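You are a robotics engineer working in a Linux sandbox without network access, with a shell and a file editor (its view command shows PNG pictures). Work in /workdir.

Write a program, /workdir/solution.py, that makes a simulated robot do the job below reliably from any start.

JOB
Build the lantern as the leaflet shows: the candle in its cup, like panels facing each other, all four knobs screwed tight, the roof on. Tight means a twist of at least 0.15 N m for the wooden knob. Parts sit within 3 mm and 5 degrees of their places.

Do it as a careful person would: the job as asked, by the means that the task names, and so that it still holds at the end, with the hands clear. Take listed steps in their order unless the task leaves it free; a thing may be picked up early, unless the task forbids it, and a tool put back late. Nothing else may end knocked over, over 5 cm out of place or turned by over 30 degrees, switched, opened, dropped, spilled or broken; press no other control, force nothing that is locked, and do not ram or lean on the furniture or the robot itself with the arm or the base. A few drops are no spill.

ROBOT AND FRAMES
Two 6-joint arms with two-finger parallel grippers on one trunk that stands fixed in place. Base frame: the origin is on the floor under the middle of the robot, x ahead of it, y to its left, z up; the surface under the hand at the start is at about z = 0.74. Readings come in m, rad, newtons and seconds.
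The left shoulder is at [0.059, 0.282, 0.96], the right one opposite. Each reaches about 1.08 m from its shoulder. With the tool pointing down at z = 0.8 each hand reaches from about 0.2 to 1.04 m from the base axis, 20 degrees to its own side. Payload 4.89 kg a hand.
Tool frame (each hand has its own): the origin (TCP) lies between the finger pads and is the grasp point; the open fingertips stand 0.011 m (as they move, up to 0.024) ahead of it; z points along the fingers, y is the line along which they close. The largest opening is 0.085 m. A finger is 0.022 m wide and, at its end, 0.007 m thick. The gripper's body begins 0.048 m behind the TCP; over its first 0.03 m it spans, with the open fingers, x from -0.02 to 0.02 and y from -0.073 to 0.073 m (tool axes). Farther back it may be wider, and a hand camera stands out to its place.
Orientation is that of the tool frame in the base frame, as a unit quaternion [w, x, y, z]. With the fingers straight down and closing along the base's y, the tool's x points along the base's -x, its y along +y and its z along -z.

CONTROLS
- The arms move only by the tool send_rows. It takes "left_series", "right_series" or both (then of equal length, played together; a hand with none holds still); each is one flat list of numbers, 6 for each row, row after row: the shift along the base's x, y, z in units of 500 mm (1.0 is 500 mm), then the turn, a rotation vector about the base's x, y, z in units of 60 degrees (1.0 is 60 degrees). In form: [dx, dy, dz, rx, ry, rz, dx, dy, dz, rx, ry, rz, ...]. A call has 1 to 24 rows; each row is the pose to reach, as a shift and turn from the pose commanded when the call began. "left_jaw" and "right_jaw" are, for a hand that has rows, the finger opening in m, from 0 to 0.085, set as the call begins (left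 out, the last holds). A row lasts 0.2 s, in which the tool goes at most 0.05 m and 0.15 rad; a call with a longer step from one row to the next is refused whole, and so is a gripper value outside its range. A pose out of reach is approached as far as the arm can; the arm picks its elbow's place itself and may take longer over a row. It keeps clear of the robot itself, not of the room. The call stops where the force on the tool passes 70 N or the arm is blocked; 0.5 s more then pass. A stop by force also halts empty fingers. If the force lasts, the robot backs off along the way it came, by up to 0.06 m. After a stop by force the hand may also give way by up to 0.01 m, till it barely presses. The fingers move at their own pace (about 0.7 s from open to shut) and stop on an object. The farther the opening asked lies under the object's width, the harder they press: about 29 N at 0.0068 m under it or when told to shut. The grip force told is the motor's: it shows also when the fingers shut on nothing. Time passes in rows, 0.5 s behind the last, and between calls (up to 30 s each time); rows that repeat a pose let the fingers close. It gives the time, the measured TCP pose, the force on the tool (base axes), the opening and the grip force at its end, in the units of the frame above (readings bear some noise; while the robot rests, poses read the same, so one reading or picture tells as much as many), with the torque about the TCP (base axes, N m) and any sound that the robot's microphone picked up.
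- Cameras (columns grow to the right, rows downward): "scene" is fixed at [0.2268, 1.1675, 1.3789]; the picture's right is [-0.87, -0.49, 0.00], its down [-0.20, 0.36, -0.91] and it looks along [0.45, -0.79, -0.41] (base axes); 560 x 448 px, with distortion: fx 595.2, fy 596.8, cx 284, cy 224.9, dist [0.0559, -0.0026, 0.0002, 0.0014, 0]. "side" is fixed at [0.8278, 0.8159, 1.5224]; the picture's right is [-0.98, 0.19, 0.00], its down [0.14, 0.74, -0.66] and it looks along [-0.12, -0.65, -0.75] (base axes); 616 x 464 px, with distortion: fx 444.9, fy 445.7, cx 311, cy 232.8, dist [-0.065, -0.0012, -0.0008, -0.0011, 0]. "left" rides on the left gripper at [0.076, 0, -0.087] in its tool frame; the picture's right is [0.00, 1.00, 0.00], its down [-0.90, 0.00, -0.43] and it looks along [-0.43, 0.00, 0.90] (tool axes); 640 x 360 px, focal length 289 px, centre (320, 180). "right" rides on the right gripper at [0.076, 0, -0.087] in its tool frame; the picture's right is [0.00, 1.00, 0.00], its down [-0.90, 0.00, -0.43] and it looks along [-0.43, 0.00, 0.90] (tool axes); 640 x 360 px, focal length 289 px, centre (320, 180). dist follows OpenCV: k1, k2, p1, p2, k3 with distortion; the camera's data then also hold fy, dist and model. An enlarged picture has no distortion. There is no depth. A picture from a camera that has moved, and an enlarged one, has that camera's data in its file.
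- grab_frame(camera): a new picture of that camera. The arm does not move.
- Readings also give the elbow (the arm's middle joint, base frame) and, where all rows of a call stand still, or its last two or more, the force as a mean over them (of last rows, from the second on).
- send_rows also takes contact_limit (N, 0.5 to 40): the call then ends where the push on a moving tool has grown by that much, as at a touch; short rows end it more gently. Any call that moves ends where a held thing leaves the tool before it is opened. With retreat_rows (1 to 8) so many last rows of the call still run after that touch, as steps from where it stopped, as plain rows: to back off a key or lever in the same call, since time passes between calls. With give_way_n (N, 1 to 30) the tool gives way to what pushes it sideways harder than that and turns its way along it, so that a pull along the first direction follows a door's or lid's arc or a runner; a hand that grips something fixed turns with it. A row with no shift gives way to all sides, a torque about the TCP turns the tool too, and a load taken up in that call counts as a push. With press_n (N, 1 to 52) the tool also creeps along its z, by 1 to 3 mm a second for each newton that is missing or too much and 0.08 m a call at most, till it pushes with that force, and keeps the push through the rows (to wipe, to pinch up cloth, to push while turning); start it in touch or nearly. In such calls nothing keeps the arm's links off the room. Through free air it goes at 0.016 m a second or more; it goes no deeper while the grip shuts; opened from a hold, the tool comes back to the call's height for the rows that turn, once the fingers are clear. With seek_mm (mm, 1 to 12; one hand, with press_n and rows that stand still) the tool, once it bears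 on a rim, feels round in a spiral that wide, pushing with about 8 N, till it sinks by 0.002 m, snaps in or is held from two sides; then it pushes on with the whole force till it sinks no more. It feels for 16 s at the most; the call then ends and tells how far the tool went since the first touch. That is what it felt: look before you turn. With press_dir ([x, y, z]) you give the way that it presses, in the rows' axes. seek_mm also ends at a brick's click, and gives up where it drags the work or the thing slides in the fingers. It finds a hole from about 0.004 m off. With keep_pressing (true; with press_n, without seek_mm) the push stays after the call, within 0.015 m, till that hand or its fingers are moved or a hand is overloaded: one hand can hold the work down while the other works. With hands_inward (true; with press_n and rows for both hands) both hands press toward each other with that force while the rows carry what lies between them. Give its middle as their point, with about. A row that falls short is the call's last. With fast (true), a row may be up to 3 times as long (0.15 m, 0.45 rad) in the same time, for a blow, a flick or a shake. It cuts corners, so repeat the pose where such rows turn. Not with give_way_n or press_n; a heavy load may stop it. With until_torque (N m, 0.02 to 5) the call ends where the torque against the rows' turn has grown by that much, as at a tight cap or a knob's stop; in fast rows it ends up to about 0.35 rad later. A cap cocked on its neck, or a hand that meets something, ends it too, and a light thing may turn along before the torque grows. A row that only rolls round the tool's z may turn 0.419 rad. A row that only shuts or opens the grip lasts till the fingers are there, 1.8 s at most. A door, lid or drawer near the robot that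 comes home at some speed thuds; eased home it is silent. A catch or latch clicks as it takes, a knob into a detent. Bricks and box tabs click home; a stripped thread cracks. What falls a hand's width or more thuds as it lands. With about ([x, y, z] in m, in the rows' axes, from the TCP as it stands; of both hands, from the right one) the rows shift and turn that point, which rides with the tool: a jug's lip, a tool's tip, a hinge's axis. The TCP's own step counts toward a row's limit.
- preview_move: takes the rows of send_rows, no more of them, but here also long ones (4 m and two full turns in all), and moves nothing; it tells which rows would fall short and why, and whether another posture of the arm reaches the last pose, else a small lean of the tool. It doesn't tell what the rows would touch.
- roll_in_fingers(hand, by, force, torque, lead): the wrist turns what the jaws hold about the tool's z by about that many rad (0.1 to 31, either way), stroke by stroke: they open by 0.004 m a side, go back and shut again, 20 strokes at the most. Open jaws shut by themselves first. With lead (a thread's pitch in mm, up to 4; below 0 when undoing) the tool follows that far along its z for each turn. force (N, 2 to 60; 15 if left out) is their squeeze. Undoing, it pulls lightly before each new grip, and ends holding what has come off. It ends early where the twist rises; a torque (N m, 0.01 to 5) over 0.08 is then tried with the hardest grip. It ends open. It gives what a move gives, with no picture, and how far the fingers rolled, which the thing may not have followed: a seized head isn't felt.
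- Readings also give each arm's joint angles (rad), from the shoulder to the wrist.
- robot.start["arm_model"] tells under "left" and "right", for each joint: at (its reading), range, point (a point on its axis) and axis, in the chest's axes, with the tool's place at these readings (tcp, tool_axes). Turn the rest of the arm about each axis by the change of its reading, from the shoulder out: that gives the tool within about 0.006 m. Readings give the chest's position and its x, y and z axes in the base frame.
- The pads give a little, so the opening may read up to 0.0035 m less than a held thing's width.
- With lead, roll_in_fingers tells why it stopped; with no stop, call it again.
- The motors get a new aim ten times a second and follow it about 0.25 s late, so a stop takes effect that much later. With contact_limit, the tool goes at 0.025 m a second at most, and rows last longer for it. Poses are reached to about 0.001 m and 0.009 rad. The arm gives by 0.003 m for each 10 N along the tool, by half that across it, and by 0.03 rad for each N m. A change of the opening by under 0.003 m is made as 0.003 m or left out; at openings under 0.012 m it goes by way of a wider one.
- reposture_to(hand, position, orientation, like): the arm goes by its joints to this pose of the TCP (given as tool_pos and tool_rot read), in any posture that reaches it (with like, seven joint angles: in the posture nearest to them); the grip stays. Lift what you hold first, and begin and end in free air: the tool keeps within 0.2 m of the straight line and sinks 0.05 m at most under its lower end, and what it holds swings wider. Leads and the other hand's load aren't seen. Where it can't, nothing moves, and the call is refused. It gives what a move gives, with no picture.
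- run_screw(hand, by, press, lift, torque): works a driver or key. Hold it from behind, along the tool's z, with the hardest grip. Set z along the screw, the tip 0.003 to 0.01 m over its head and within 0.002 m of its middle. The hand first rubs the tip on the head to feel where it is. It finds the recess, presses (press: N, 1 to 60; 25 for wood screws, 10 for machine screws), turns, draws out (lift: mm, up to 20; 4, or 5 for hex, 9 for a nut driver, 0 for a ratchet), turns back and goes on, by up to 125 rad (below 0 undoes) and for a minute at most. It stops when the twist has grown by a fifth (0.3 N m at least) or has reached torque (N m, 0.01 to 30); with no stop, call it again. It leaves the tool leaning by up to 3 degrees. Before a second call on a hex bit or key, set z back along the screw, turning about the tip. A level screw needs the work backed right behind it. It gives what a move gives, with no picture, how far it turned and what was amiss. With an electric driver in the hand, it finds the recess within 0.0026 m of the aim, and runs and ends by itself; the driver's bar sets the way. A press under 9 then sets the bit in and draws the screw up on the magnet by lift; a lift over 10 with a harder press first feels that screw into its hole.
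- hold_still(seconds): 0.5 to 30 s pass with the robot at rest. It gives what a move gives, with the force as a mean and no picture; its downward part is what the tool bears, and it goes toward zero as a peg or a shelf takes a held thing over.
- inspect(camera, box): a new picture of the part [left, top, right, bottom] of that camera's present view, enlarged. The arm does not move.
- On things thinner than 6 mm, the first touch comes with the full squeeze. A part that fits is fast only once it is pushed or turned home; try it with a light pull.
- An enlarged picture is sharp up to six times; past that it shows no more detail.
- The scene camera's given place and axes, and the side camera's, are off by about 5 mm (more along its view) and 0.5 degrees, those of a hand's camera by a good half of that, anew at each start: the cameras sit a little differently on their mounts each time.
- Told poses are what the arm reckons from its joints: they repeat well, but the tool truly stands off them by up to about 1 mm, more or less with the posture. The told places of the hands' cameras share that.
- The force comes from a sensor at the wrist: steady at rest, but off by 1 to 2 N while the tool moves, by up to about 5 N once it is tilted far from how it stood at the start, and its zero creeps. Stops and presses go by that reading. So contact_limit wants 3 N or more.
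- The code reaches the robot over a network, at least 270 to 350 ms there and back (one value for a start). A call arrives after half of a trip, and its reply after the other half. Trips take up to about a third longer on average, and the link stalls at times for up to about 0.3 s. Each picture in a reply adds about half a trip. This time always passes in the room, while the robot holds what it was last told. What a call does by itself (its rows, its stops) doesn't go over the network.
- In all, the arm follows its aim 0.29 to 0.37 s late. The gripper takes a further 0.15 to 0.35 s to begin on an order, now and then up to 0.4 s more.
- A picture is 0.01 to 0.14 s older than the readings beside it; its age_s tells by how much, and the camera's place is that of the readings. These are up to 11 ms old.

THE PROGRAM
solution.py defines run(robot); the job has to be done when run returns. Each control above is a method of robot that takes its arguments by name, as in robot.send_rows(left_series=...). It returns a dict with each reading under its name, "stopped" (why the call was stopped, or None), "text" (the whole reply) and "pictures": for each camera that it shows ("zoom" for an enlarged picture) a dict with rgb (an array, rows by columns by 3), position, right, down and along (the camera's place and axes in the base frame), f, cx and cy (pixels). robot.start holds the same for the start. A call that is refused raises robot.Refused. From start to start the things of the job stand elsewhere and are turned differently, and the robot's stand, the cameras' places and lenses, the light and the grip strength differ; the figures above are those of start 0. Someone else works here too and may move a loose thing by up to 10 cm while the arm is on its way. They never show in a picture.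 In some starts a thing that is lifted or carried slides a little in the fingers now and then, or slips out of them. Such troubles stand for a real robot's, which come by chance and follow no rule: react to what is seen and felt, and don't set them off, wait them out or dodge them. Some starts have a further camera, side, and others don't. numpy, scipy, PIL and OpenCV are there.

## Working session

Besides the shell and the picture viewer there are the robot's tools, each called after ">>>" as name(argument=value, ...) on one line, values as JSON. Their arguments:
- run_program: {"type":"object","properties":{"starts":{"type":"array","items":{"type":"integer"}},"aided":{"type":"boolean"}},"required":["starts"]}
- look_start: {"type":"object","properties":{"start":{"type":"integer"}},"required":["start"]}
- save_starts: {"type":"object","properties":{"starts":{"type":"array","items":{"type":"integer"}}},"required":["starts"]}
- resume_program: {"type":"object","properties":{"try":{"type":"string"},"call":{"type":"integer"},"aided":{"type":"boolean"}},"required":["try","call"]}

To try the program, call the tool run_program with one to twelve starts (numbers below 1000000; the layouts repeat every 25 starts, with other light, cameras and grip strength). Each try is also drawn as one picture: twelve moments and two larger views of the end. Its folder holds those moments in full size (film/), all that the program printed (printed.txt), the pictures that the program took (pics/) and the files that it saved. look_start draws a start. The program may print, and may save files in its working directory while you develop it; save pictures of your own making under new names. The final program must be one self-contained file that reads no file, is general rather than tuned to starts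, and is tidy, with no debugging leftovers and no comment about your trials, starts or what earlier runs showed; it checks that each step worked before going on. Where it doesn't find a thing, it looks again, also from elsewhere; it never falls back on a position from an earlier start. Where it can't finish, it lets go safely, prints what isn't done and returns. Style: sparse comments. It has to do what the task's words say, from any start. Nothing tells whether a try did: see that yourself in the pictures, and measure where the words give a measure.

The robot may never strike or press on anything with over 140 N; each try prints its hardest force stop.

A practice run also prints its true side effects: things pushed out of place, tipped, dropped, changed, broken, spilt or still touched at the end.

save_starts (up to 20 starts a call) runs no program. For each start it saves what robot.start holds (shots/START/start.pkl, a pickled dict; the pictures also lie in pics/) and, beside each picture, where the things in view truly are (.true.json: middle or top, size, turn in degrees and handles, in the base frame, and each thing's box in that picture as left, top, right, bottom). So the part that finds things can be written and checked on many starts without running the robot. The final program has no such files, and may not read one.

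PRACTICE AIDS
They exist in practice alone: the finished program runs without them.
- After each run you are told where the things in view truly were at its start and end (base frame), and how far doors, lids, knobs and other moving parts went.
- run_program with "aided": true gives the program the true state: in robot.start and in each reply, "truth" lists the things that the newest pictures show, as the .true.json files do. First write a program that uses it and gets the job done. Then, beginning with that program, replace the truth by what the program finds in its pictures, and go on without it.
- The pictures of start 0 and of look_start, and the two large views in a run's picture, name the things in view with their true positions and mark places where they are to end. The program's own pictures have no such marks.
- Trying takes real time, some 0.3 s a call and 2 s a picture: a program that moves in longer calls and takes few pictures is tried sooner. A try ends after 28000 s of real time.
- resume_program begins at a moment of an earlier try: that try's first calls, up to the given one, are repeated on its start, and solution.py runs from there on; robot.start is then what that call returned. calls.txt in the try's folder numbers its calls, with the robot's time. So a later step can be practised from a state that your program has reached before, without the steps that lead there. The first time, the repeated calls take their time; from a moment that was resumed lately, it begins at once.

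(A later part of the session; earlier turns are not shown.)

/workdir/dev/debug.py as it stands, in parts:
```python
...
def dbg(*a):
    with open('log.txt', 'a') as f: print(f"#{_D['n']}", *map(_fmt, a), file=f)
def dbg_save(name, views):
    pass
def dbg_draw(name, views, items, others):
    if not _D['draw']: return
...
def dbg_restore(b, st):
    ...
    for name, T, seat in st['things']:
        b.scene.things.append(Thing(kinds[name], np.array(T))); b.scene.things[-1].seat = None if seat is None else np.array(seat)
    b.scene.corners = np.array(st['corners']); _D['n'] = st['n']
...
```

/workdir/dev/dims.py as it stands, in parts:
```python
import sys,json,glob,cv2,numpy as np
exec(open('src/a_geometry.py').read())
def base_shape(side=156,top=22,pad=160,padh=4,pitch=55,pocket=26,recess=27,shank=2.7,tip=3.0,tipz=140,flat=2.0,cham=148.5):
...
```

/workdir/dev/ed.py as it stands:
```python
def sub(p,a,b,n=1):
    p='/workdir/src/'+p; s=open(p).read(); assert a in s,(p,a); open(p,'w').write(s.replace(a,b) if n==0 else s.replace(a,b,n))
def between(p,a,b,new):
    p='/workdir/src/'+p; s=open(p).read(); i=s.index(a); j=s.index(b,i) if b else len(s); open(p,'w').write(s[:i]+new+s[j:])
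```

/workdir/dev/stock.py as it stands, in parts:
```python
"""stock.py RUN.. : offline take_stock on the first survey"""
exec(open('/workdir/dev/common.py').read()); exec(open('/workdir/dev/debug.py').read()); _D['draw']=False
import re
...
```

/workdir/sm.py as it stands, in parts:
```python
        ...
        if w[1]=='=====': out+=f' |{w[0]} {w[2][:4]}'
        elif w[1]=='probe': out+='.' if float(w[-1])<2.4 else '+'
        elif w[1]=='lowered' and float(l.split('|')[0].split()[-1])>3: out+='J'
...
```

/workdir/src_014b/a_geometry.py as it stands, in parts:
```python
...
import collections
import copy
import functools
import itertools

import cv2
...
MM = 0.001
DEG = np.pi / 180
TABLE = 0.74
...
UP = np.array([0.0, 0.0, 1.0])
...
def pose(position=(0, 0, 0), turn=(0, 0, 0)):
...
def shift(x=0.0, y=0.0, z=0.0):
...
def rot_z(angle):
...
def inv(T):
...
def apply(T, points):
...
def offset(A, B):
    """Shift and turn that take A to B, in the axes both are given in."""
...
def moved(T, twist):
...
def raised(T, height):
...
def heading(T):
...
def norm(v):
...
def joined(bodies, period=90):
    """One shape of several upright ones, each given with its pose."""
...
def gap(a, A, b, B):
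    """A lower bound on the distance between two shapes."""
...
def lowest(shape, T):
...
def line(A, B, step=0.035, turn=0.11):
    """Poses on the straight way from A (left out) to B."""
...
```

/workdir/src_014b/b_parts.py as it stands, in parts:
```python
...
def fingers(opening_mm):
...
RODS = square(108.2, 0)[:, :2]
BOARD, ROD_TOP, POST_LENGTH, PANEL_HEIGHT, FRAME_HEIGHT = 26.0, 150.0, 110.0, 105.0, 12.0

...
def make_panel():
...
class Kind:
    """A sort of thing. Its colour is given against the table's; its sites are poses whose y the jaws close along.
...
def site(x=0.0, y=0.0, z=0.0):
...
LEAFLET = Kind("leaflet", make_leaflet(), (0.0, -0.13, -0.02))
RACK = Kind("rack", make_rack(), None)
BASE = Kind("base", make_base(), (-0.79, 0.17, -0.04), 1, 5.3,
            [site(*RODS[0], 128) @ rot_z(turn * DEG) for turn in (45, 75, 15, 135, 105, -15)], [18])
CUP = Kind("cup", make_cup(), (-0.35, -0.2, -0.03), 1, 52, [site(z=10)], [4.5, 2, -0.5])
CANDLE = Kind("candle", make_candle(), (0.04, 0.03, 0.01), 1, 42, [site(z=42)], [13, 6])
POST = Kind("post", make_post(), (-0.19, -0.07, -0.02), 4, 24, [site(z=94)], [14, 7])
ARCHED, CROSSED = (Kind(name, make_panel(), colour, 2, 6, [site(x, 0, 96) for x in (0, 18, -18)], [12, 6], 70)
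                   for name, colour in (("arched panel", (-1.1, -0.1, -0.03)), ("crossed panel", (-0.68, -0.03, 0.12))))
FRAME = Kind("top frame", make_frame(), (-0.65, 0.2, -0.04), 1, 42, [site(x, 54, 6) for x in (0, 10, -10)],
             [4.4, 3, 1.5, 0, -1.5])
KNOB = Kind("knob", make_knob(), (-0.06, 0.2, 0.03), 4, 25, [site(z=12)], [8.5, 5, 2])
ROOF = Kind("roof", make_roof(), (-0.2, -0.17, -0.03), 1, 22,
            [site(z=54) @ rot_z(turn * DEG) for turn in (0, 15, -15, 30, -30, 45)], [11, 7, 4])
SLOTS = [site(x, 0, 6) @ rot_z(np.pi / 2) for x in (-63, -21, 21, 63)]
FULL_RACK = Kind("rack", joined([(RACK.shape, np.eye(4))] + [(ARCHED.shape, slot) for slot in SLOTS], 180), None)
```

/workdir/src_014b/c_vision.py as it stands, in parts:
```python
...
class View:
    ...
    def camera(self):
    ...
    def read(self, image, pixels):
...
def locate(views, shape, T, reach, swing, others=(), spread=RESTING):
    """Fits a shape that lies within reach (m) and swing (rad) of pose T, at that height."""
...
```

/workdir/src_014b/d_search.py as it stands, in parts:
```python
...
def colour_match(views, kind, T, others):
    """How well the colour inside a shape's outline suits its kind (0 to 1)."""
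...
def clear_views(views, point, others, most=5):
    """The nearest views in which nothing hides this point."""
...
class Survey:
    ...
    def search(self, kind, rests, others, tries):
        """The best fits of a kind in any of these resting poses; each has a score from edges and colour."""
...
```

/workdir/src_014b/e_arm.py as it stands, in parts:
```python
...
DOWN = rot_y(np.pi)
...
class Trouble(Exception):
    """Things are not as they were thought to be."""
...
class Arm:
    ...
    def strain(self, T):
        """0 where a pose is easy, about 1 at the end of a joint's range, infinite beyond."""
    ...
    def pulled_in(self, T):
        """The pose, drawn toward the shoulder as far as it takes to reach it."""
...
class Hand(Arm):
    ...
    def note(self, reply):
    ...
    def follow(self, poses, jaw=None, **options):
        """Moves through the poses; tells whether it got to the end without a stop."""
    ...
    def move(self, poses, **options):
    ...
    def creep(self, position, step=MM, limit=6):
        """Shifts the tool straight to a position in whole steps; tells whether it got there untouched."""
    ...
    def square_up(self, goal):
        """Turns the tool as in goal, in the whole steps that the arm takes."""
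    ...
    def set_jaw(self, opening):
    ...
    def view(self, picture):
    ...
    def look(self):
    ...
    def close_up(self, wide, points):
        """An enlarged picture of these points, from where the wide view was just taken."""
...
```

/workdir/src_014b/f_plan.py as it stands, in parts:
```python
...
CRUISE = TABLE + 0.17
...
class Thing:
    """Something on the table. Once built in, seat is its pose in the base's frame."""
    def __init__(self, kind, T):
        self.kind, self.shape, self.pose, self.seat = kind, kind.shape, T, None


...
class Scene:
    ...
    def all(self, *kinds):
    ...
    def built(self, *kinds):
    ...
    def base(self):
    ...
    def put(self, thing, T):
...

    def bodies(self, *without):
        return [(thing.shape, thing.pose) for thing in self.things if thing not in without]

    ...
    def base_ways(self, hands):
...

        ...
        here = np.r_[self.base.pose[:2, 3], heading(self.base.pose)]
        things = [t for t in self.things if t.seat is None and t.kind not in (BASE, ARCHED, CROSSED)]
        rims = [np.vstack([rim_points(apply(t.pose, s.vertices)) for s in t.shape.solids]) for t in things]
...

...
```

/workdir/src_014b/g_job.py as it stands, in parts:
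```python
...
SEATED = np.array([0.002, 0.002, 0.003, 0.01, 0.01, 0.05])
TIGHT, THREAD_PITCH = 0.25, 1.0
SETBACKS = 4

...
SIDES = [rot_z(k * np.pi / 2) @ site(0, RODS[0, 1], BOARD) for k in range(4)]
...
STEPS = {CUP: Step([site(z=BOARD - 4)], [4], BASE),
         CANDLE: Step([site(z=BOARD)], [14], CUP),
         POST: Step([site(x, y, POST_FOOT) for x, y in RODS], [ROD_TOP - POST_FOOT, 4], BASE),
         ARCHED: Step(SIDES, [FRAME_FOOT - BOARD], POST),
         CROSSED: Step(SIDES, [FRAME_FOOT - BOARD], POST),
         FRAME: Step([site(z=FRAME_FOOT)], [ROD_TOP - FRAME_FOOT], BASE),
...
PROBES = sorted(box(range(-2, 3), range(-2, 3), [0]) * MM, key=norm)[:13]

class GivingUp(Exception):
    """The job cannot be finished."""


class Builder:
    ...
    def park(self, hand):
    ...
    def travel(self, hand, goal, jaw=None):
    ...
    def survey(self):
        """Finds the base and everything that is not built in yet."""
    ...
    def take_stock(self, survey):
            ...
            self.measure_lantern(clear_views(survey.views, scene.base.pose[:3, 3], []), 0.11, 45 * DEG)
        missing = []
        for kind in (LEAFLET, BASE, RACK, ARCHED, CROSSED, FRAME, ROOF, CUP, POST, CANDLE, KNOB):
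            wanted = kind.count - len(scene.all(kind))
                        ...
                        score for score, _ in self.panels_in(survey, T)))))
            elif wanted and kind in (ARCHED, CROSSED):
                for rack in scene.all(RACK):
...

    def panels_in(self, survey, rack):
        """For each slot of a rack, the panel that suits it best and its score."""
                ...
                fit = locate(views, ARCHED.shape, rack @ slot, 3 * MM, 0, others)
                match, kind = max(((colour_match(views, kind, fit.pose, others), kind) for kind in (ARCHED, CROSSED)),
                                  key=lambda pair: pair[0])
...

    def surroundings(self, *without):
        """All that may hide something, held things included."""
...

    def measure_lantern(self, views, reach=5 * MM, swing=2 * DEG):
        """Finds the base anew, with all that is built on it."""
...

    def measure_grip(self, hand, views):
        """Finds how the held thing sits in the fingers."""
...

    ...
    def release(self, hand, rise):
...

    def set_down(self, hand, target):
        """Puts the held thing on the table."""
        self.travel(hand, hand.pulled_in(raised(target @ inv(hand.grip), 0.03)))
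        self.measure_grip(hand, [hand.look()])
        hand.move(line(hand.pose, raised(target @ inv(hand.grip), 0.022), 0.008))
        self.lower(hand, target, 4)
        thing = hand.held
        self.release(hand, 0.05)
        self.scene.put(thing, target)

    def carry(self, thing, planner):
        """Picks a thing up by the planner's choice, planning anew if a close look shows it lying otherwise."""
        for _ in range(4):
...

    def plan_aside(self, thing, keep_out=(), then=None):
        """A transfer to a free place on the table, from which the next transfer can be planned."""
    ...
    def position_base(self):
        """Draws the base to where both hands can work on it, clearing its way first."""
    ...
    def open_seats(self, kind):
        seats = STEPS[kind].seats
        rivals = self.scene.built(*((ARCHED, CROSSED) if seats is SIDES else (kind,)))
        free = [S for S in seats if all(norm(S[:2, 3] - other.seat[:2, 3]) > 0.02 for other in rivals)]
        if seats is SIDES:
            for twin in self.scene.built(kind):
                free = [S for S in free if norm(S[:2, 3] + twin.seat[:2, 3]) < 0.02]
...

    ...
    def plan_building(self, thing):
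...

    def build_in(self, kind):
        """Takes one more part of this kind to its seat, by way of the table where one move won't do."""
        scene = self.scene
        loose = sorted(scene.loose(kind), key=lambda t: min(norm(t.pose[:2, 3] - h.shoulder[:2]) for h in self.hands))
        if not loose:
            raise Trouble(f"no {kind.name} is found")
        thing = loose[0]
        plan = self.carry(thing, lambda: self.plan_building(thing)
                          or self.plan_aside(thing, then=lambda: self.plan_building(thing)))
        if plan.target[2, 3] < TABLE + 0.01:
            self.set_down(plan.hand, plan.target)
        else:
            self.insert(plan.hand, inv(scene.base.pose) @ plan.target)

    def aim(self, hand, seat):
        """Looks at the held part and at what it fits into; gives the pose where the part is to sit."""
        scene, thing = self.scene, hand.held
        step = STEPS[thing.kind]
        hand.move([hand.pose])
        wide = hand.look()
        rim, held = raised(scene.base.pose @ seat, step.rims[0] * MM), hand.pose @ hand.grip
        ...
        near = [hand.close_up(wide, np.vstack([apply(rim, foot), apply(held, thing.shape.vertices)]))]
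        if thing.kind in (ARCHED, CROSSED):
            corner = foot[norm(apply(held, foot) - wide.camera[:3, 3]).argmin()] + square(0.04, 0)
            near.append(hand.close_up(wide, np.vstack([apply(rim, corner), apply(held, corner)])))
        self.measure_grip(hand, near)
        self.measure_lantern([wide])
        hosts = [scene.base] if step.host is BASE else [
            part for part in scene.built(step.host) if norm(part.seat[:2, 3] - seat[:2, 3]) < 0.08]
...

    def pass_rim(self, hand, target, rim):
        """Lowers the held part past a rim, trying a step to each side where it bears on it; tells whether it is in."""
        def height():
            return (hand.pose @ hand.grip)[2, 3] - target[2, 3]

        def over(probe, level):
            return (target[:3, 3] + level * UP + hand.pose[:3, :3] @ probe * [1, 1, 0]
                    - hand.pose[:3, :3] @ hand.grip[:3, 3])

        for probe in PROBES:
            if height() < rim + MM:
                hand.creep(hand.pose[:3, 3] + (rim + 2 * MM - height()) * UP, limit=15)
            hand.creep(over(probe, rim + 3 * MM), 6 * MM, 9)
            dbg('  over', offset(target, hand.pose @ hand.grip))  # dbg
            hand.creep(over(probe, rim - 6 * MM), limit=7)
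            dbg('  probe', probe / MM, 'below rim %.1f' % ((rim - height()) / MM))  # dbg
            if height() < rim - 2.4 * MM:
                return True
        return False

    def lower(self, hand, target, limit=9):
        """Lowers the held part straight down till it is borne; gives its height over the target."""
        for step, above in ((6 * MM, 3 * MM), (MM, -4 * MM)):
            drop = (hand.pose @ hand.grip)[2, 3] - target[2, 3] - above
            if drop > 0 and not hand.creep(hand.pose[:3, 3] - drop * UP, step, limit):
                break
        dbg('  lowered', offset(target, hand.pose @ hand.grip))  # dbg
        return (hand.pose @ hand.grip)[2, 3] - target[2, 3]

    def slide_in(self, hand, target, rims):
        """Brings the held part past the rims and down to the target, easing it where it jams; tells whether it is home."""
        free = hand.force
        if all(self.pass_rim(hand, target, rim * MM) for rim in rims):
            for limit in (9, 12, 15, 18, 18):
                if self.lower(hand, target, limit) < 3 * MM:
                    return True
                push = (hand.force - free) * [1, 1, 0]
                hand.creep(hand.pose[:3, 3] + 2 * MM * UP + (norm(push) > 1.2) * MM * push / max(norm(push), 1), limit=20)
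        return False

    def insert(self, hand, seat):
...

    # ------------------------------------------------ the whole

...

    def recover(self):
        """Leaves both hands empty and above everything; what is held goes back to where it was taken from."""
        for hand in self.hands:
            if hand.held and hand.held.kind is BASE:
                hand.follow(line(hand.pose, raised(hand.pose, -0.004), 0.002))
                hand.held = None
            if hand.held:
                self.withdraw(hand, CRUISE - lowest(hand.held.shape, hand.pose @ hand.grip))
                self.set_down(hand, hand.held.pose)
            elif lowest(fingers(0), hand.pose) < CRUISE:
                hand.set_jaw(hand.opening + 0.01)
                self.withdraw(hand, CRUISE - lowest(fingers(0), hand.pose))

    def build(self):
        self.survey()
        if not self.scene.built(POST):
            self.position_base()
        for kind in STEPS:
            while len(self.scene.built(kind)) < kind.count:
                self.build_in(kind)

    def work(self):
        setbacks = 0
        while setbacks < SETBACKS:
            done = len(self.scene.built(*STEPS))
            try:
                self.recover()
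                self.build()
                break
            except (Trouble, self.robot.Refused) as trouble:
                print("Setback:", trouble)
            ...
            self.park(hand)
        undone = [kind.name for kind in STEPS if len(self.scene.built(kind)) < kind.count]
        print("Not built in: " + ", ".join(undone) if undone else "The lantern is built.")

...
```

```bash
cd /workdir && cat > /tmp/e1.py <<'EOF'
exec(open('dev/ed.py').read())
G='g_job.py'
between(G,'    def measure_lantern(','    def measure_grip(','''    def measure_lantern(self, views, reach=5 * MM, swing=2 * DEG, slack=0.0):
        """Finds the base anew, with all that is built on it; a shift under slack is put down to a poor view."""
        scene = self.scene
        parts = scene.built(FRAME, KNOB, ROOF) or scene.built(*STEPS)
        whole = joined([(BASE.shape, np.eye(4))] + [(part.shape, part.seat) for part in parts])
        others = self.surroundings(scene.base, *parts)
        upright = shift(*scene.base.pose[:2, 3], TABLE) @ rot_z(heading(scene.base.pose))
        fit = locate(views, whole, upright, reach, swing, others)
        change = norm(fit.pose[:2, 3] - upright[:2, 3])
        dbg('  lantern', fit.pose, offset(scene.base.pose, fit.pose), 'q %.2f n %d' % (fit.quality, fit.count))  # dbg
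        dbg_draw('lantern', views, [(whole, fit.pose)], others)  # dbg
        if fit.quality < (0.28 if change < 2.5 * MM else 0.38) or fit.count < 25:
            raise Trouble("the lantern is not where it was")
        if change > slack:
            scene.put(scene.base, fit.pose)

''')
between(G,'    def set_down(','    def carry(','''    def set_down(self, hand, target):
        """Puts the held thing on the table, or a panel into the rack."""
        thing = hand.held
        rims = [RACK_DEPTH] * (thing.kind in PANELS)
        self.travel(hand, hand.pulled_in(raised(target @ inv(hand.grip), 0.03 + sum(rims) * MM)))
        self.measure_grip(hand, [hand.look()])
        hand.move(line(hand.pose, raised(target @ inv(hand.grip), 0.022 + sum(rims) * MM), 0.008))
        self.slide_in(hand, target, rims)
        self.release(hand, 0.05)
        self.scene.put(thing, target)

''')
between(G,'    def build_in(','    def aim(','''    def build_in(self, kind):
        """Takes one more part of this kind to its seat, by way of the table where one move won't do."""
        scene = self.scene
        loose = sorted(scene.loose(kind), key=lambda t: min(norm(t.pose[:2, 3] - h.shoulder[:2]) for h in self.hands))
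        if not loose:
            raise Trouble(f"no {kind.name} is found")
        thing = loose[0]
        rehearsal = kind is FRAME and self.plan_building(thing)
        if rehearsal:
            # The held frame hides the lantern from the hand's camera.
            self.travel(rehearsal.hand, raised(rehearsal.target @ rehearsal.grasp, rehearsal.hover))
            self.measure_lantern([rehearsal.hand.look()])
        plan = self.carry(thing, lambda: self.plan_building(thing)
                          or self.plan_aside(thing, then=lambda: self.plan_building(thing)))
        if plan.target[2, 3] < TABLE + 0.01:
            self.set_down(plan.hand, plan.target)
        else:
            self.insert(plan.hand, inv(scene.base.pose) @ plan.target)

''')
sub(G,'''        if thing.kind in (ARCHED, CROSSED):
            corner''','''        if thing.kind in PANELS:
            corner''')
sub(G,'''        self.measure_grip(hand, near)
        self.measure_lantern([wide])
''','''        self.measure_grip(hand, near)
        self.measure_lantern([wide], slack=3.5 * MM * (thing.kind is FRAME))
''')
between(G,'    def pass_rim(','    # ------------------------------------------------ the whole','''    def pass_rim(self, hand, target, rim):
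        """Lowers the held part past a rim, trying a step to each side where it bears on it; tells whether it is in."""
        def height():
            return (hand.pose @ hand.grip)[2, 3] - target[2, 3]

        def over(probe, level):
            return (target[:3, 3] + level * UP + hand.pose[:3, :3] @ probe * [1, 1, 0]
                    - hand.pose[:3, :3] @ hand.grip[:3, 3])

        level = rim + 3 * MM
        for probe in PROBES:
            if height() < level - MM:
                hand.creep(hand.pose[:3, 3] + (level - height()) * UP, limit=15)
            hand.creep(over(probe, level), 6 * MM, 9)
            dbg('  over', offset(target, hand.pose @ hand.grip))  # dbg
            hand.creep(over(probe, rim - 11 * MM), limit=7)
            dbg('  probe', probe / MM, 'below rim %.1f' % ((rim - height()) / MM), 'ok' if height() < rim - leeway(rim) else 'no')  # dbg
            if height() < rim - leeway(rim):
                return True
            level = max(height(), rim) + 2.5 * MM
        return False

    def lower(self, hand, target, limit):
        """Lowers the held part straight down till it is borne; gives its height over the target."""
        for step, above in ((6 * MM, 5 * MM), (MM, -8 * MM)):
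            drop = (hand.pose @ hand.grip)[2, 3] - target[2, 3] - above
            if drop > 0 and not hand.creep(hand.pose[:3, 3] - drop * UP, step, limit):
                break
        dbg('  lowered', offset(target, hand.pose @ hand.grip))  # dbg
        return (hand.pose @ hand.grip)[2, 3] - target[2, 3]

    def slide_in(self, hand, target, rims):
        """Brings the held part past the rims and down to the target, easing it where it jams; tells whether it is home."""
        free = hand.force
        if not all(self.pass_rim(hand, target, rim * MM) for rim in rims):
            return False
        if rims and rims[-1] < 8:
            return True
        least, stuck = np.inf, 0
        while stuck < 4:
            height = self.lower(hand, target, 7 + 3 * stuck)
            if height < (8 if stuck else 3) * MM:
                return True
            stuck = 1 + stuck * (height > least - 4 * MM)
            least = min(least, height)
            push = (hand.force - free) * [1, 1, 0]
            hand.creep(hand.pose[:3, 3] + 2 * MM * UP + (norm(push) > 1.2) * MM * push / max(norm(push), 1), limit=20)
        return False

    def insert(self, hand, seat):
        scene, thing = self.scene, hand.held
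        kind, hover = thing.kind, self.hover(thing.kind)
        for twist in (0, 0, 0.6, -0.6):
            self.travel(hand, raised(scene.base.pose @ seat @ inv(hand.grip), hover))
            target = self.aim(hand, seat) @ rot_z(twist * DEG)
            if kind is KNOB:
                self.screw(hand, target)
                break
            if not kind.shape.period:
                target = target @ rot_z(heading(inv(target) @ hand.pose @ hand.grip))
            hand.square_up(target @ inv(hand.grip))
            if self.slide_in(hand, target, STEPS[kind].rims):
                self.release(hand, 0.05)
                break
            self.withdraw(hand, target[2, 3] + hover - (hand.pose @ hand.grip)[2, 3])
        else:
            raise Trouble(f"the {kind.name} does not go in")
        self.check_seat(hand, thing, seat)

    def screw(self, hand, target):
        """Sets the held knob on its rod and turns it down till it is tight."""
        tip = raised(target, STEPS[KNOB].rims[0] * MM)
        for level in (12 * MM, 5 * MM):
            hand.creep(tip[:3, 3] + level * UP - hand.pose[:3, :3] @ hand.grip[:3, 3], 6 * MM)
        self.lower(hand, tip, 4)
        knob, hand.held = hand.held, None
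        self.scene.put(knob, target)
        self.tighten(hand, knob)

    def tighten(self, hand, knob):
        """Turns the knob between the fingers till the wrist feels the twist, setting the hand square on it in between."""
        start = hand.pose
        for turn in (10, 31, 31, 31, 31):
            hand.note(self.robot.roll_in_fingers(hand=hand.name, by=turn, force=15, torque=TIGHT, lead=THREAD_PITCH))
            dbg(hand, 'roll', offset(knob.pose, hand.pose @ hand.grip))  # dbg
            slipping = re.search(r"about ([0-9.]+) N m", hand.stopped or "")
            knob.tight = float(slipping[1]) >= 0.8 * TIGHT if slipping else "twist" in (hand.stopped or "")
            if knob.tight:
                break
            hand.move(line(hand.pose, shift(*knob.pose[:3, 3] + KNOB_HOLD * UP) @ rot_z(heading(hand.pose @ DOWN)) @ DOWN))
        hand.move(line(hand.pose, raised(hand.pose, 0.04), 0.02))
        hand.move(line(hand.pose, raised(start, 0.045)))
        if not knob.tight:
            raise Trouble("a knob does not get tight")

    def fit_seat(self, views, kind, seat, others):
        """Looks for a part at a seat; gives the fit, and whether it shows the part sitting there."""
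        target, rim = self.scene.base.pose @ seat, STEPS[kind].rims[-1] * MM
        swing = kind.shape.period / 2 * (kind is KNOB)
        fit, high = (locate(views, kind.shape, raised(target, up), 2 * MM, swing, others, SEATED) for up in (0, min(rim, 0.015)))
        fit = high if high.quality > 1.1 * fit.quality else fit
        error = offset(target, fit.pose)
        dbg('  check', kind.name, error, 'q %.2f %.2f n %d' % (fit.quality, high.quality, fit.count))  # dbg
        dbg_draw('check', views[::-1], [(kind.shape, fit.pose)], others)  # dbg
        return fit, (fit.quality > 0.4 and fit.count > 20 and norm(error[:2]) < 3 * MM and error[2] < leeway(rim)
                     and norm(error[3:5]) < 3 * DEG)

    def check_seat(self, hand, thing, seat):
        """Looks whether a part that was let go sits in its place, in doubt from other sides too."""
        scene, above, views = self.scene, hand.pose, []
        for turn in (0, 50, -50):
            goal = hand.pulled_in(moved(above, [0, 0, 0.02, 0, 0, turn * DEG]))
            if turn and np.isfinite(hand.strain(goal)):
                self.travel(hand, goal)
            wide = hand.look()
            views.append(hand.close_up(wide, apply(scene.base.pose @ seat, thing.shape.vertices)))
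            thing.seat = seat
            try:
                self.measure_lantern([wide])
            finally:
                thing.seat = None
            fit, seated = self.fit_seat(views, thing.kind, seat, self.surroundings(thing))
            if seated:
                return scene.seat(thing, seat, fit.pose)
        raise Trouble(f"the {thing.kind.name} does not sit in its place")

''')
between(G,'    def recover(','    def build(','''    def recover(self):
        """Leaves both hands empty and above everything; what is held goes back to where it was taken from."""
        for hand in self.hands:
            if hand.held and hand.held.kind is BASE:
                hand.follow(line(hand.pose, raised(hand.pose, -0.004), 0.002))
                hand.held = None
            if hand.held:
                self.withdraw(hand, CRUISE - lowest(hand.held.shape, hand.pose @ hand.grip))
                self.set_down(hand, hand.held.pose)
            elif lowest(fingers(0), hand.pose) < CRUISE:
                hand.set_jaw(hand.opening + 0.01)
                self.withdraw(hand, CRUISE - lowest(fingers(0), hand.pose))

    def stand_clear(self):
        """Lets go and parks both hands; what cannot be taken back is lowered onto what lies under it."""
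        with contextlib.suppress(Trouble, self.robot.Refused):
            self.recover()
        for hand in self.hands:
            with contextlib.suppress(Trouble, self.robot.Refused):
                if hand.held:
                    self.lower(hand, shift(z=TABLE), 5)
                    self.release(hand, 0.05)
            with contextlib.suppress(Trouble, self.robot.Refused):
                self.park(hand)

''')
sub(G,'''        self.recover()
        for hand in self.hands:
            self.park(hand)
        undone''','''        self.stand_clear()
        undone''')
sub(G,'''class GivingUp(Exception):''','''def leeway(rim):
    """How far a part's height may be misjudged before it is unclear on which side of a rim it is."""
    return np.clip(0.6 * rim, 2.4 * MM, 7.5 * MM)


class GivingUp(Exception):''')
sub(G,'TIGHT, THREAD_PITCH = 0.25, 1.0\n','TIGHT, THREAD_PITCH, KNOB_HOLD = 0.25, 1.0, 0.032\n')
sub(G,'''        rivals = self.scene.built(*((ARCHED, CROSSED) if seats is SIDES else (kind,)))''','''        rivals = self.scene.built(*(PANELS if kind in PANELS else [kind]))''')
sub(G,'''        if seats is SIDES:
''','''        if kind in PANELS:
''')
sub(G,'''            elif wanted and kind in (ARCHED, CROSSED):''','''            elif wanted and kind in PANELS:''')
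sub(G,'''for kind in (ARCHED, CROSSED)),''','''for kind in PANELS),''')
sub('b_parts.py','''ARCHED, CROSSED = (Kind(name, make_panel(), colour, 2, 6, [site(x, 0, 96) for x in (0, 18, -18)], [12, 6], 70)
                   for name, colour in (("arched panel", (-1.1, -0.1, -0.03)), ("crossed panel", (-0.68, -0.03, 0.12))))
''','''PANELS = [Kind(name, make_panel(), colour, 2, 6, [site(x, 0, 96) for x in (0, 18, -18)], [12, 6], 70)
          for name, colour in (("arched panel", (-1.1, -0.1, -0.03)), ("crossed panel", (-0.68, -0.03, 0.12)))]
ARCHED, CROSSED = PANELS
''')
sub('b_parts.py','BOARD, ROD_TOP, POST_LENGTH, PANEL_HEIGHT, FRAME_HEIGHT = 26.0, 150.0, 110.0, 105.0, 12.0','BOARD, ROD_TOP, POST_LENGTH, PANEL_HEIGHT, FRAME_HEIGHT, RACK_DEPTH = 26.0, 150.0, 110.0, 105.0, 12.0, 18.0')
sub('f_plan.py','t.kind not in (BASE, ARCHED, CROSSED)]','t.kind not in (BASE, *PANELS)]')
sub('f_plan.py','''        self.kind, self.shape, self.pose, self.seat = kind, kind.shape, T, None
''','''        self.kind, self.shape, self.pose = kind, kind.shape, T
        self.seat, self.tight = None, False
''')
sub('f_plan.py','''    def bodies(self, *without):''','''    def seat(self, thing, seat, seen):
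        """Counts a part as built in; a knob keeps the turn that it was seen with."""
        thing.seat = seat @ rot_z(heading(inv(self.base.pose @ seat) @ seen) * (thing.kind is KNOB))
        thing.pose = self.base.pose @ thing.seat

    def bodies(self, *without):''')
sub('a_geometry.py','import copy\nimport functools\nimport itertools\n','import contextlib\nimport copy\nimport functools\nimport itertools\nimport re\n')
EOF
python3 /tmp/e1.py; grep -h -o "STOP\[[^]]*\]" runs/01[0-4]*/log.txt | cut -c1-70 | sed 's/[0-9]\+/N/g' | sort | uniq -c; grep -h "slip" runs/*/log.txt runs/*/printed.txt | head -3 | cut -c1-400
```

```text
      1 STOP[it turns too hard, or the strokes slip, at about N.N N m]
     10 STOP[stopped in row N (left hand): the force on the tool changed by a
     71 STOP[stopped in row N (left hand): the force on the tool changed by as
      8 STOP[stopped in row N (right hand): the force on the tool changed by 
     60 STOP[stopped in row N (right hand): the force on the tool changed by a
     24 STOP[the twist at the wrist rose to the torque asked for]
#495 TEXT ['fingers rolled: 3.473', 'strokes: 4', 'stopped: it turns too hard, or the strokes slip, at about 0.10 N m']
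#495 R (606.6 -84.8 911.2|170.9 t0.3) w12.8 F[0.7, 0.3, 0.3] T[-0.03, 0.08, 0.03] STOP[it turns too hard, or the strokes slip, at about 0.10 N m]
```

```bash
cd /workdir && cat > /tmp/e2.py <<'EOF'
exec(open('dev/ed.py').read())
G='g_job.py'
between(G,'''        missing = []
        for kind in (LEAFLET''','    def panels_in(','''        due = next((kind for kind in STEPS if len(scene.built(kind)) < kind.count), None)
        kinds = LEAFLET, BASE, RACK, ARCHED, CROSSED, FRAME, ROOF, CUP, POST, CANDLE, KNOB
        for kind in kinds:
            if len(scene.all(kind)) < kind.count:
                found = self.on_table(survey, kind) + (self.on_lantern(survey, kind) if kind is due else [])
                for score, thing in sorted(found, key=lambda pair: -pair[0]):
                    dbg('  found', kind.name, thing.pose, round(score, 2))  # dbg
                    if score > 0.24 and len(scene.all(kind)) < kind.count and all(
                            gap(kind.shape, thing.pose, twin.shape, twin.pose) > -4 * MM for twin in scene.all(kind)):
                        scene.things.append(thing)
        return [kind.name for kind in kinds if len(scene.all(kind)) < kind.count]

    def on_table(self, survey, kind):
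        """Things on the table that may be of this kind, each with its score."""
        scene = self.scene
        if kind is RACK:
            return [(sum(score for score, _ in self.panels_in(survey, fit.pose)) / len(SLOTS), Thing(kind, fit.pose))
                    for fit in survey.search(FULL_RACK, FULL_RACK.rests, scene.bodies(), 6)]
        if kind in PANELS:
            return [pair for rack in scene.all(RACK) for pair in self.panels_in(survey, rack.pose) if pair[1].kind is kind]
        fits = survey.search(kind, kind.rests, scene.bodies(), 3 + 2 * (kind.count - len(scene.all(kind))))
        return [(fit.score, Thing(kind, fit.pose)) for fit in fits
                if all(gap(kind.shape, fit.pose, *body) > -4 * MM for body in scene.bodies(*scene.all(LEAFLET)))]

    def on_lantern(self, survey, kind):
        """Things at the open seats of this kind that may be of it, each with its score."""
        scene, found = self.scene, []
        for seat in self.open_seats(kind)[::len(kind.turns)] if scene.all(BASE) else []:
            views = clear_views(survey.views, (scene.base.pose @ seat)[:3, 3] + kind.shape.height * UP, [])
            if views:
                fit, seated = self.fit_seat(views, kind, seat, scene.bodies())
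                thing = Thing(kind, fit.pose)
                if seated or kind is KNOB:
                    scene.seat(thing, seat, fit.pose)
                found.append((fit.quality * np.sqrt(colour_match(views, kind, fit.pose, scene.bodies())) - 0.1, thing))
        return found

''')
sub(G,'''    def fit_seat(''','''    def retighten(self, knob):
        def grasps():
            return [(hand, shift(*knob.pose[:3, 3] + KNOB_HOLD * UP) @ rot_z(turn * DEG) @ DOWN)
                    for hand in self.hands for turn in (0, 90, -90)]

        choice = np.argmin([hand.strain(raised(T, 0.04)) for hand, T in grasps()])
        hand, T = grasps()[choice]
        self.travel(hand, hand.pulled_in(raised(T, 0.04)), KNOB.width + 0.014)
        self.measure_lantern([hand.look()])
        hand.move(line(hand.pose, grasps()[choice][1], 0.01), contact_limit=6)
        self.tighten(hand, knob)

    def fit_seat(''')
sub(G,'''            self.position_base()
''','''            self.position_base()
        for knob in self.scene.built(KNOB):
            if not knob.tight:
                self.retighten(knob)
''')
sub(G,"dbg(hand, 'roll', offset(knob.pose, hand.pose @ hand.grip))","dbg(hand, 'roll', offset(knob.pose, hand.pose)[:3].round(4))")
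sub(G,'0.25, 1.0, 0.032','0.25, 1.0, 0.031')
sub(G,'''        undone = [kind.name for kind in STEPS if len(self.scene.built(kind)) < kind.count]
        print("Not built in: " + ", ".join(undone) if undone else "The lantern is built.")''','''        undone = [f"a {kind.name} is not built in" for kind in STEPS if len(self.scene.built(kind)) < kind.count]
        undone += ["a knob is not tight" for knob in self.scene.built(KNOB) if not knob.tight]
        print("Not done: " + "; ".join(undone) if undone else "The lantern is built.")''')
s=open('sm.py').read().replace("out+='.' if float(w[-1])<2.4 else '+'","out+='.' if w[-1]=='no' else '+'")
open('sm.py','w').write(s)
s=open('dev/debug.py').read().replace("b.scene.things[-1].seat = None if seat is None else np.array(seat)","b.scene.things[-1].seat = None if seat is None else np.array(seat); b.scene.things[-1].tight = True").replace("def dbg_save(name, views):\n    pass\n","")
open('dev/debug.py','w').write(s)
EOF
python3 /tmp/e2.py; cat dev/stock.py; timeout 500 python3 dev/stock.py 014_start3 014_start12 2>&1 | tail -30
```

```text
"""stock.py RUN.. : offline take_stock on the first survey"""
exec(open('/workdir/dev/common.py').read()); exec(open('/workdir/dev/debug.py').read()); _D['draw']=False
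import re
def first_survey(run):
    P=callpics(run); M={h:MOUNT.copy() for h in HANDS}; ns=sorted(P); V=[]
    log=open(f'/workdir/runs/{run}/log.txt').read(); last=int(re.search(r'#(\d+)   found',log).group(1))
    for h in HANDS:
        z=[n for n in ns if n<=last and 'zoom' in P[n] and h in P[max(k for k in ns if k<n and 'zoom' not in P[k])]][:2]
        calibrate(M[h],[fit_pads([View(loadpic(P[n]),M[h],0.085) for n in z])])
    return [View(loadpic(P[n]),M[P[n].split('_')[-1][:-4]],0.085) for n in ns if n<=last and 'zoom' not in P[n]]
class Robot: start=pickle.load(open('/workdir/shots/0/start.pkl','rb'))
if __name__=='__main__':
  for run in sys.argv[1:]:
    L=[]
    def dbg(*a): L.append(a)
    b=Builder(Robot()); sv=Survey(first_survey(run)); t0=time.time(); miss=b.take_stock(sv); out=''
    for k in (LEAFLET,BASE,FRAME,ROOF,CUP,POST,CANDLE,KNOB):
        f=[a for a in L if a[0]=='  found' and a[1]==k.name]
        ok=[a[3] for a in f if any(a[2] is t.pose for t in b.scene.things)]
        no=[a[3] for a in f if all(norm(a[2][:2,3]-t.pose[:2,3])>0.015 for t in b.scene.all(k))]
        out+=' %s %.2f/%.2f'%(k.name[:4],min(ok+[9]),max(no+[0]))
    print(run[3:],miss,out,'slots',['%.2f'%(a[3]*a[4]**.5) for a in L if a[0]=='  slot'][-4:],_fmt(b.scene.all(RACK)[0].pose),'%.0fs'%(time.time()-t0),flush=True)
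_start3 []  leaf 0.54/0.10 base 0.58/0.16 top  0.59/0.00 roof 0.57/0.07 cup 0.54/0.15 post 0.60/0.35 cand 0.60/0.20 knob 0.51/0.00 slots ['0.43', '0.46', '0.48', '0.44'] (823.8 215.7 739.5|-0.0 t0.1) 46s
_start12 []  leaf 0.58/0.05 base 0.56/0.16 top  0.69/0.00 roof 0.48/0.09 cup 0.49/0.04 post 0.53/0.29 cand 0.64/0.20 knob 0.45/0.00 slots ['0.43', '0.41', '0.42', '0.45'] (874.5 165.3 740.5|-0.0 t0.1) 44s
```

```bash
cd /workdir && python3 build.py && python3 -c "import solution"
```

```text
(no output)
```

>>> run_program(starts=[9,10,11,13,14,15,17,18,20,21,22,23])

```text
start 9: the simulator could not run this start; take another

start 10: the simulator could not run this start; take another

start 11: the program did not end by itself; ended at 81 s after 42 calls; force stops 0; side effects: none; picture: runs/015_start11/film.png
truly, at the start (base frame, m): lantern base middle [0.927, 0.02, 0.815], turned -76.0 degrees; candle cup middle [0.665, -0.333, 0.749], turned 140.0 degrees; flameless candle middle [0.769, -0.13, 0.778], turned -143.0 degrees; corner post middle [0.793, 0.352, 0.795], turned -74.0 degrees; corner post middle [0.923, 0.37, 0.795], turned -66.0 degrees; corner post middle [0.869, 0.346, 0.795], turned -115.0 degrees; corner post middle [0.825, 0.401, 0.795], turned -69.0 degrees; arched panel middle [0.762, 0.215, 0.799], turned -90.0 degrees; crossed panel middle [0.804, 0.215, 0.799], turned -90.0 degrees; arched panel middle [0.846, 0.215, 0.799], turned -90.0 degrees; crossed panel middle [0.888, 0.215, 0.799], turned -90.0 degrees; top frame middle [0.977, -0.3, 0.746], turned -6.0 degrees; lantern roof middle [0.971, -0.491, 0.771], turned 120.0 degrees; wooden knob middle [1.001, -0.164, 0.753], turned 79.0 degrees;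 wooden knob middle [0.879, -0.16, 0.753], turned -42.0 degrees; wooden knob middle [0.672, -0.114, 0.753], turned 173.0 degrees
truly, at the end (base frame, m): lantern base middle [0.927, 0.02, 0.815], turned -76.0 degrees; candle cup middle [0.665, -0.333, 0.749], turned 140.0 degrees; flameless candle middle [0.769, -0.13, 0.778], turned -143.0 degrees; corner post middle [0.793, 0.352, 0.795], turned -74.0 degrees; corner post middle [0.923, 0.37, 0.795], turned -66.0 degrees; corner post middle [0.869, 0.346, 0.795], turned -115.0 degrees; corner post middle [0.825, 0.401, 0.795], turned -69.0 degrees; arched panel middle [0.762, 0.215, 0.799], turned -90.0 degrees; crossed panel middle [0.804, 0.215, 0.799], turned -90.0 degrees; arched panel middle [0.846, 0.215, 0.799], turned -90.0 degrees; crossed panel middle [0.888, 0.215, 0.799], turned -90.0 degrees; top frame middle [0.977, -0.3, 0.746], turned -6.0 degrees; lantern roof middle [0.971, -0.491, 0.771], turned 120.0 degrees; wooden knob middle [1.001, -0.164, 0.753], turned 79.0 degrees; wooden knob middle [0.879, -0.16, 0.753], turned -42.0 degrees; wooden knob middle [0.672, -0.114, 0.753], turned 173.0 degrees

start 13: the simulator could not run this start; take another

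start 14: the simulator could not run this start; take another

start 15: the simulator could not run this start; take another

start 17: the simulator could not run this start; take another

start 18: the program did not end by itself; ended at 75 s after 42 calls; force stops 0; side effects: none; picture: runs/015_start18/film.png
truly, at the start (base frame, m): lantern base middle [0.951, 0.083, 0.815], turned 110.0 degrees; candle cup middle [0.737, -0.163, 0.749], turned -174.0 degrees; flameless candle middle [0.771, -0.275, 0.778], turned 102.0 degrees; corner post middle [0.741, 0.343, 0.795], turned -111.0 degrees; corner post middle [0.747, 0.47, 0.795], turned -81.0 degrees; corner post middle [0.996, 0.358, 0.795], turned -117.0 degrees; corner post middle [0.821, 0.478, 0.795], turned -90.0 degrees; arched panel middle [0.812, 0.265, 0.799], turned -90.0 degrees; crossed panel middle [0.854, 0.265, 0.799], turned -90.0 degrees; arched panel middle [0.896, 0.265, 0.799], turned -90.0 degrees; crossed panel middle [0.938, 0.265, 0.799], turned -90.0 degrees; top frame middle [0.92, -0.158, 0.746], turned -86.0 degrees; lantern roof middle [0.962, -0.348, 0.771], turned -170.0 degrees; wooden knob middle [0.783, 0.108, 0.753], turned 167.0 degrees; wooden knob middle [0.729, -0.053, 0.753], turned -133.0 degrees; wooden knob middle [0.82, -0.477, 0.753], turned -82.0 degrees
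truly, at the end (base frame, m): lantern base middle [0.951, 0.083, 0.815], turned 110.0 degrees; candle cup middle [0.737, -0.163, 0.749], turned -174.0 degrees; flameless candle middle [0.771, -0.275, 0.778], turned 102.0 degrees; corner post middle [0.741, 0.343, 0.795], turned -111.0 degrees; corner post middle [0.747, 0.47, 0.795], turned -81.0 degrees; corner post middle [0.996, 0.358, 0.795], turned -117.0 degrees; corner post middle [0.821, 0.478, 0.795], turned -90.0 degrees; arched panel middle [0.812, 0.265, 0.799], turned -90.0 degrees; crossed panel middle [0.854, 0.265, 0.799], turned -90.0 degrees; arched panel middle [0.896, 0.265, 0.799], turned -90.0 degrees; crossed panel middle [0.938, 0.265, 0.799], turned -90.0 degrees; top frame middle [0.92, -0.158, 0.746], turned -86.0 degrees; lantern roof middle [0.962, -0.348, 0.771], turned -170.0 degrees; wooden knob middle [0.783, 0.108, 0.753], turned 167.0 degrees; wooden knob middle [0.729, -0.053, 0.753], turned -133.0 degrees; wooden knob middle [0.82, -0.477, 0.753], turned -82.0 degrees

start 20: the simulator could not run this start; take another

start 21: the simulator could not run this start; take another

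start 22: the program did not end by itself; ended at 77 s after 42 calls; force stops 0; side effects: none; picture: runs/015_start22/film.png
truly, at the start (base frame, m): lantern base middle [0.792, -0.018, 0.815], turned -161.0 degrees; candle cup middle [1.062, -0.244, 0.749], turned -69.0 degrees; flameless candle middle [0.752, -0.221, 0.778], turned 77.0 degrees; corner post middle [0.863, 0.314, 0.795], turned -96.0 degrees; corner post middle [0.887, 0.398, 0.795], turned -130.0 degrees; corner post middle [0.938, 0.283, 0.795], turned -103.0 degrees; corner post middle [0.838, 0.397, 0.795], turned -111.0 degrees; arched panel middle [0.812, 0.165, 0.799], turned -90.0 degrees; crossed panel middle [0.854, 0.165, 0.799], turned -90.0 degrees; arched panel middle [0.896, 0.165, 0.799], turned -90.0 degrees; crossed panel middle [0.938, 0.165, 0.799], turned -90.0 degrees; top frame middle [0.882, -0.27, 0.746], turned -100.0 degrees; lantern roof middle [1.064, -0.377, 0.771], turned 55.0 degrees; wooden knob middle [0.737, -0.335, 0.753], turned 177.0 degrees; wooden knob middle [0.716, -0.283, 0.753], turned 105.0 degrees; wooden knob middle [0.687, -0.175, 0.753], turned 143.0 degrees
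truly, at the end (base frame, m): lantern base middle [0.792, -0.018, 0.815], turned -161.0 degrees; candle cup middle [1.062, -0.244, 0.749], turned -69.0 degrees; flameless candle middle [0.752, -0.221, 0.778], turned 77.0 degrees; corner post middle [0.863, 0.314, 0.795], turned -96.0 degrees; corner post middle [0.887, 0.398, 0.795], turned -130.0 degrees; corner post middle [0.938, 0.283, 0.795], turned -103.0 degrees; corner post middle [0.838, 0.397, 0.795], turned -111.0 degrees; arched panel middle [0.812, 0.165, 0.799], turned -90.0 degrees; crossed panel middle [0.854, 0.165, 0.799], turned -90.0 degrees; arched panel middle [0.896, 0.165, 0.799], turned -90.0 degrees; crossed panel middle [0.938, 0.165, 0.799], turned -90.0 degrees; top frame middle [0.882, -0.27, 0.746], turned -100.0 degrees; lantern roof middle [1.064, -0.377, 0.771], turned 55.0 degrees; wooden knob middle [0.737, -0.335, 0.753], turned 177.0 degrees; wooden knob middle [0.716, -0.283, 0.753], turned 105.0 degrees; wooden knob middle [0.687, -0.175, 0.753], turned 143.0 degrees

start 23: the simulator could not run this start; take another
```

```bash
cd /workdir; ls runs | grep 015; for s in 11 18 22 9; do echo == $s; ls runs/015_start$s; tail -5 runs/015_start$s/printed.txt; tail -3 runs/015_start$s/calls.txt;  tail -3 runs/015_start$s/log.txt | cut -c1-150; done; free -m; cat /sys/fs/cgroup/memory.max /sys/fs/cgroup/memory.events /sys/fs/cgroup/memory.peak 2>/dev/null; ps aux --sort=-rss | head; df -h /workdir /tmp
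```

```text
015_start10
015_start11
015_start13
015_start14
015_start15
015_start17
015_start18
015_start20
015_start21
015_start22
015_start23
015_start9
== 11
calls.txt
film
film.png
log.txt
pics
printed.txt
solution.py
40 75.2 s grab_frame
41 80.0 s send_rows
42 80.4 s grab_frame
#37 R (799.4 -250.0 1049.9|110.0 t0.2) w85.3 F[0.1, 0.5, -0.3] T[-0.07, 0.04, 0.0] rows 8 {'right_jaw': 0.085} (800.0 -250.0 1050.0|110.0 t0.0)
#39 R (819.7 -450.1 1049.5|110.0 t0.2) w85.3 F[0.5, 0.7, 0.2] T[-0.1, 0.09, 0.01] rows 8 {'right_jaw': 0.085} (820.0 -450.0 1050.0|110.0 t0.0)
#41 R (798.6 -419.8 1050.3|-159.9 t34.8) w85.3 F[-0.2, -0.2, -1.1] T[0.06, -0.06, 0.07] rows 17 {'right_jaw': 0.085} (800.0 -420.0 1050.0|-160.0 t35.0
== 18
calls.txt
film
film.png
log.txt
pics
printed.txt
solution.py
40 69.3 s grab_frame
41 74.1 s send_rows
42 74.4 s grab_frame
#37 R (798.6 -250.7 1050.4|110.0 t0.1) w85.0 F[-0.3, 0.6, 0.4] T[-0.07, -0.03, -0.01] rows 8 {'right_jaw': 0.085} (800.0 -250.0 1050.0|110.0 t0.0)
#39 R (819.6 -451.0 1049.7|110.0 t0.1) w85.0 F[-0.5, -0.1, 0.1] T[0.03, -0.07, -0.02] rows 8 {'right_jaw': 0.085} (820.0 -450.0 1050.0|110.0 t0.0)
#41 R (799.5 -420.4 1049.4|-159.8 t34.8) w85.0 F[0.3, -0.9, -0.5] T[0.12, -0.02, 0.05] rows 18 {'right_jaw': 0.085} (800.0 -420.0 1050.0|-160.0 t35.0)
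== 22
calls.txt
film
film.png
log.txt
pics
printed.txt
solution.py
40 71.7 s grab_frame
41 76.3 s send_rows
42 76.7 s grab_frame
#37 R (800.0 -250.2 1050.2|110.0 t0.2) w85.3 F[0.1, 0.8, -0.5] T[-0.11, 0.02, 0.01] rows 8 {'right_jaw': 0.085} (800.0 -250.0 1050.0|110.0 t0.0)
#39 R (819.9 -449.1 1049.1|110.0 t0.1) w85.3 F[-0.2, 0.1, -0.1] T[0.0, -0.03, 0.01] rows 8 {'right_jaw': 0.085} (820.0 -450.0 1050.0|110.0 t0.0)
#41 R (799.2 -418.7 1049.9|-160.3 t34.6) w85.3 F[1.6, -1.0, 0.3] T[0.16, 0.2, 0.06] rows 17 {'right_jaw': 0.085} (800.0 -420.0 1050.0|-160.0 t35.0)
== 9
log.txt
pics
printed.txt
solution.py
#42   found base (822.5 222.0 739.6|78.3 t0.0) 0.06
#42   found base (794.9 224.1 740.4|87.2 t0.0) 0.06
#42   found base (855.4 -240.3 739.7|25.5 t0.0) 0.02
               total        used        free      shared  buff/cache   available
Mem:            3984         311        3750          13          92        3672
Swap:              0           0           0
USER       PID %CPU %MEM    VSZ   RSS TTY      STAT START   TIME COMMAND
root         1  0.3  0.3  67268 14560 ?        S<Ll 15:01   0:36 /process_api --firecracker-init --addr 0.0.0.0:2024 --max-ws-buffer-size 32768 --block-local-connections --log-vsock-port 5002 --control-vsock-port 5001 --listen-vsock-port 2024 --tcp-readiness-only --auth-required
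agent     4443  0.0  0.1   7112  4228 ?        R    17:47   0:00 ps aux --sort=-rss
agent      445  0.0  0.0   6120  3340 ?        Ss   15:01   0:00 bash /dev/fd/3
agent     4415  0.0  0.0   6120  3332 ?        S    17:47   0:00 bash /dev/fd/3
agent     4444  0.0  0.0   7696  3212 ?        S    17:47   0:00 head
agent     4416  0.0  0.0   5860  3036 ?        S    17:47   0:00 bash /dev/fd/3
root         2  0.0  0.0      0     0 ?        S    15:01   0:00 [kthreadd]
Filesystem      Size  Used Avail Use% Mounted on
/dev/vda        252G  2.3G   79G   3% /
/dev/vda        252G  2.3G   79G   3% /tail: cannot open 'runs/015_start9/calls.txt' for reading: No such file or directory
```

```bash
cd /workdir && dmesg 2>/dev/null | tail -5; for d in runs/015_start*; do echo $d $(ls -l --time-style=full-iso $d/log.txt | awk '{print $7}' | cut -c1-8) $(tail -1 $d/log.txt | cut -c1-60) $(cat $d/printed.txt | head -2); done; /usr/bin/time -v python3 dev/stock.py 015_start11 2>&1 | egrep "start11|Maximum res|User time|Elapsed"
```

```text
runs/015_start10 17:46:56 #42 slot arched panel (845.3 214.3 744.7|90.1 t0.1) 0.56 0
runs/015_start11 17:33:59 #41 R (798.6 -419.8 1050.3|-159.9 t34.8) w85.3 F[-0.2, -0.2,
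runs/015_start13 17:46:56 #42 slot arched panel (845.4 -20.5 746.6|112.0 t0.0) 0.17
runs/015_start14 17:39:04 #42 found cup (832.7 -17.0 763.7|-1.5 t0.1) -0.1
runs/015_start15 17:46:57 #42 found crossed panel (887.1 213.7 745.6|90.3 t0.1) 0.43
runs/015_start17 17:39:09 #44 slot arched panel (937.8 -197.4 746.4|99.8 t0.1) 0.18
runs/015_start18 17:33:45 #41 R (799.5 -420.4 1049.4|-159.8 t34.8) w85.0 F[0.3, -0.9,
runs/015_start20 17:39:05 #42 found cup (719.2 68.1 760.6|-0.5 t0.1) -0.1
runs/015_start21 17:39:07 #42 found roof (670.8 -136.1 740.6|37.6 t0.0) 0.06
runs/015_start22 17:33:45 #41 R (799.2 -418.7 1049.9|-160.3 t34.6) w85.3 F[1.6, -1.0,
runs/015_start23 17:38:35 #42 found base (828.5 214.3 740.0|13.5 t0.0) 0.02
runs/015_start9 17:38:38 #42 found base (855.4 -240.3 739.7|25.5 t0.0) 0.02
```

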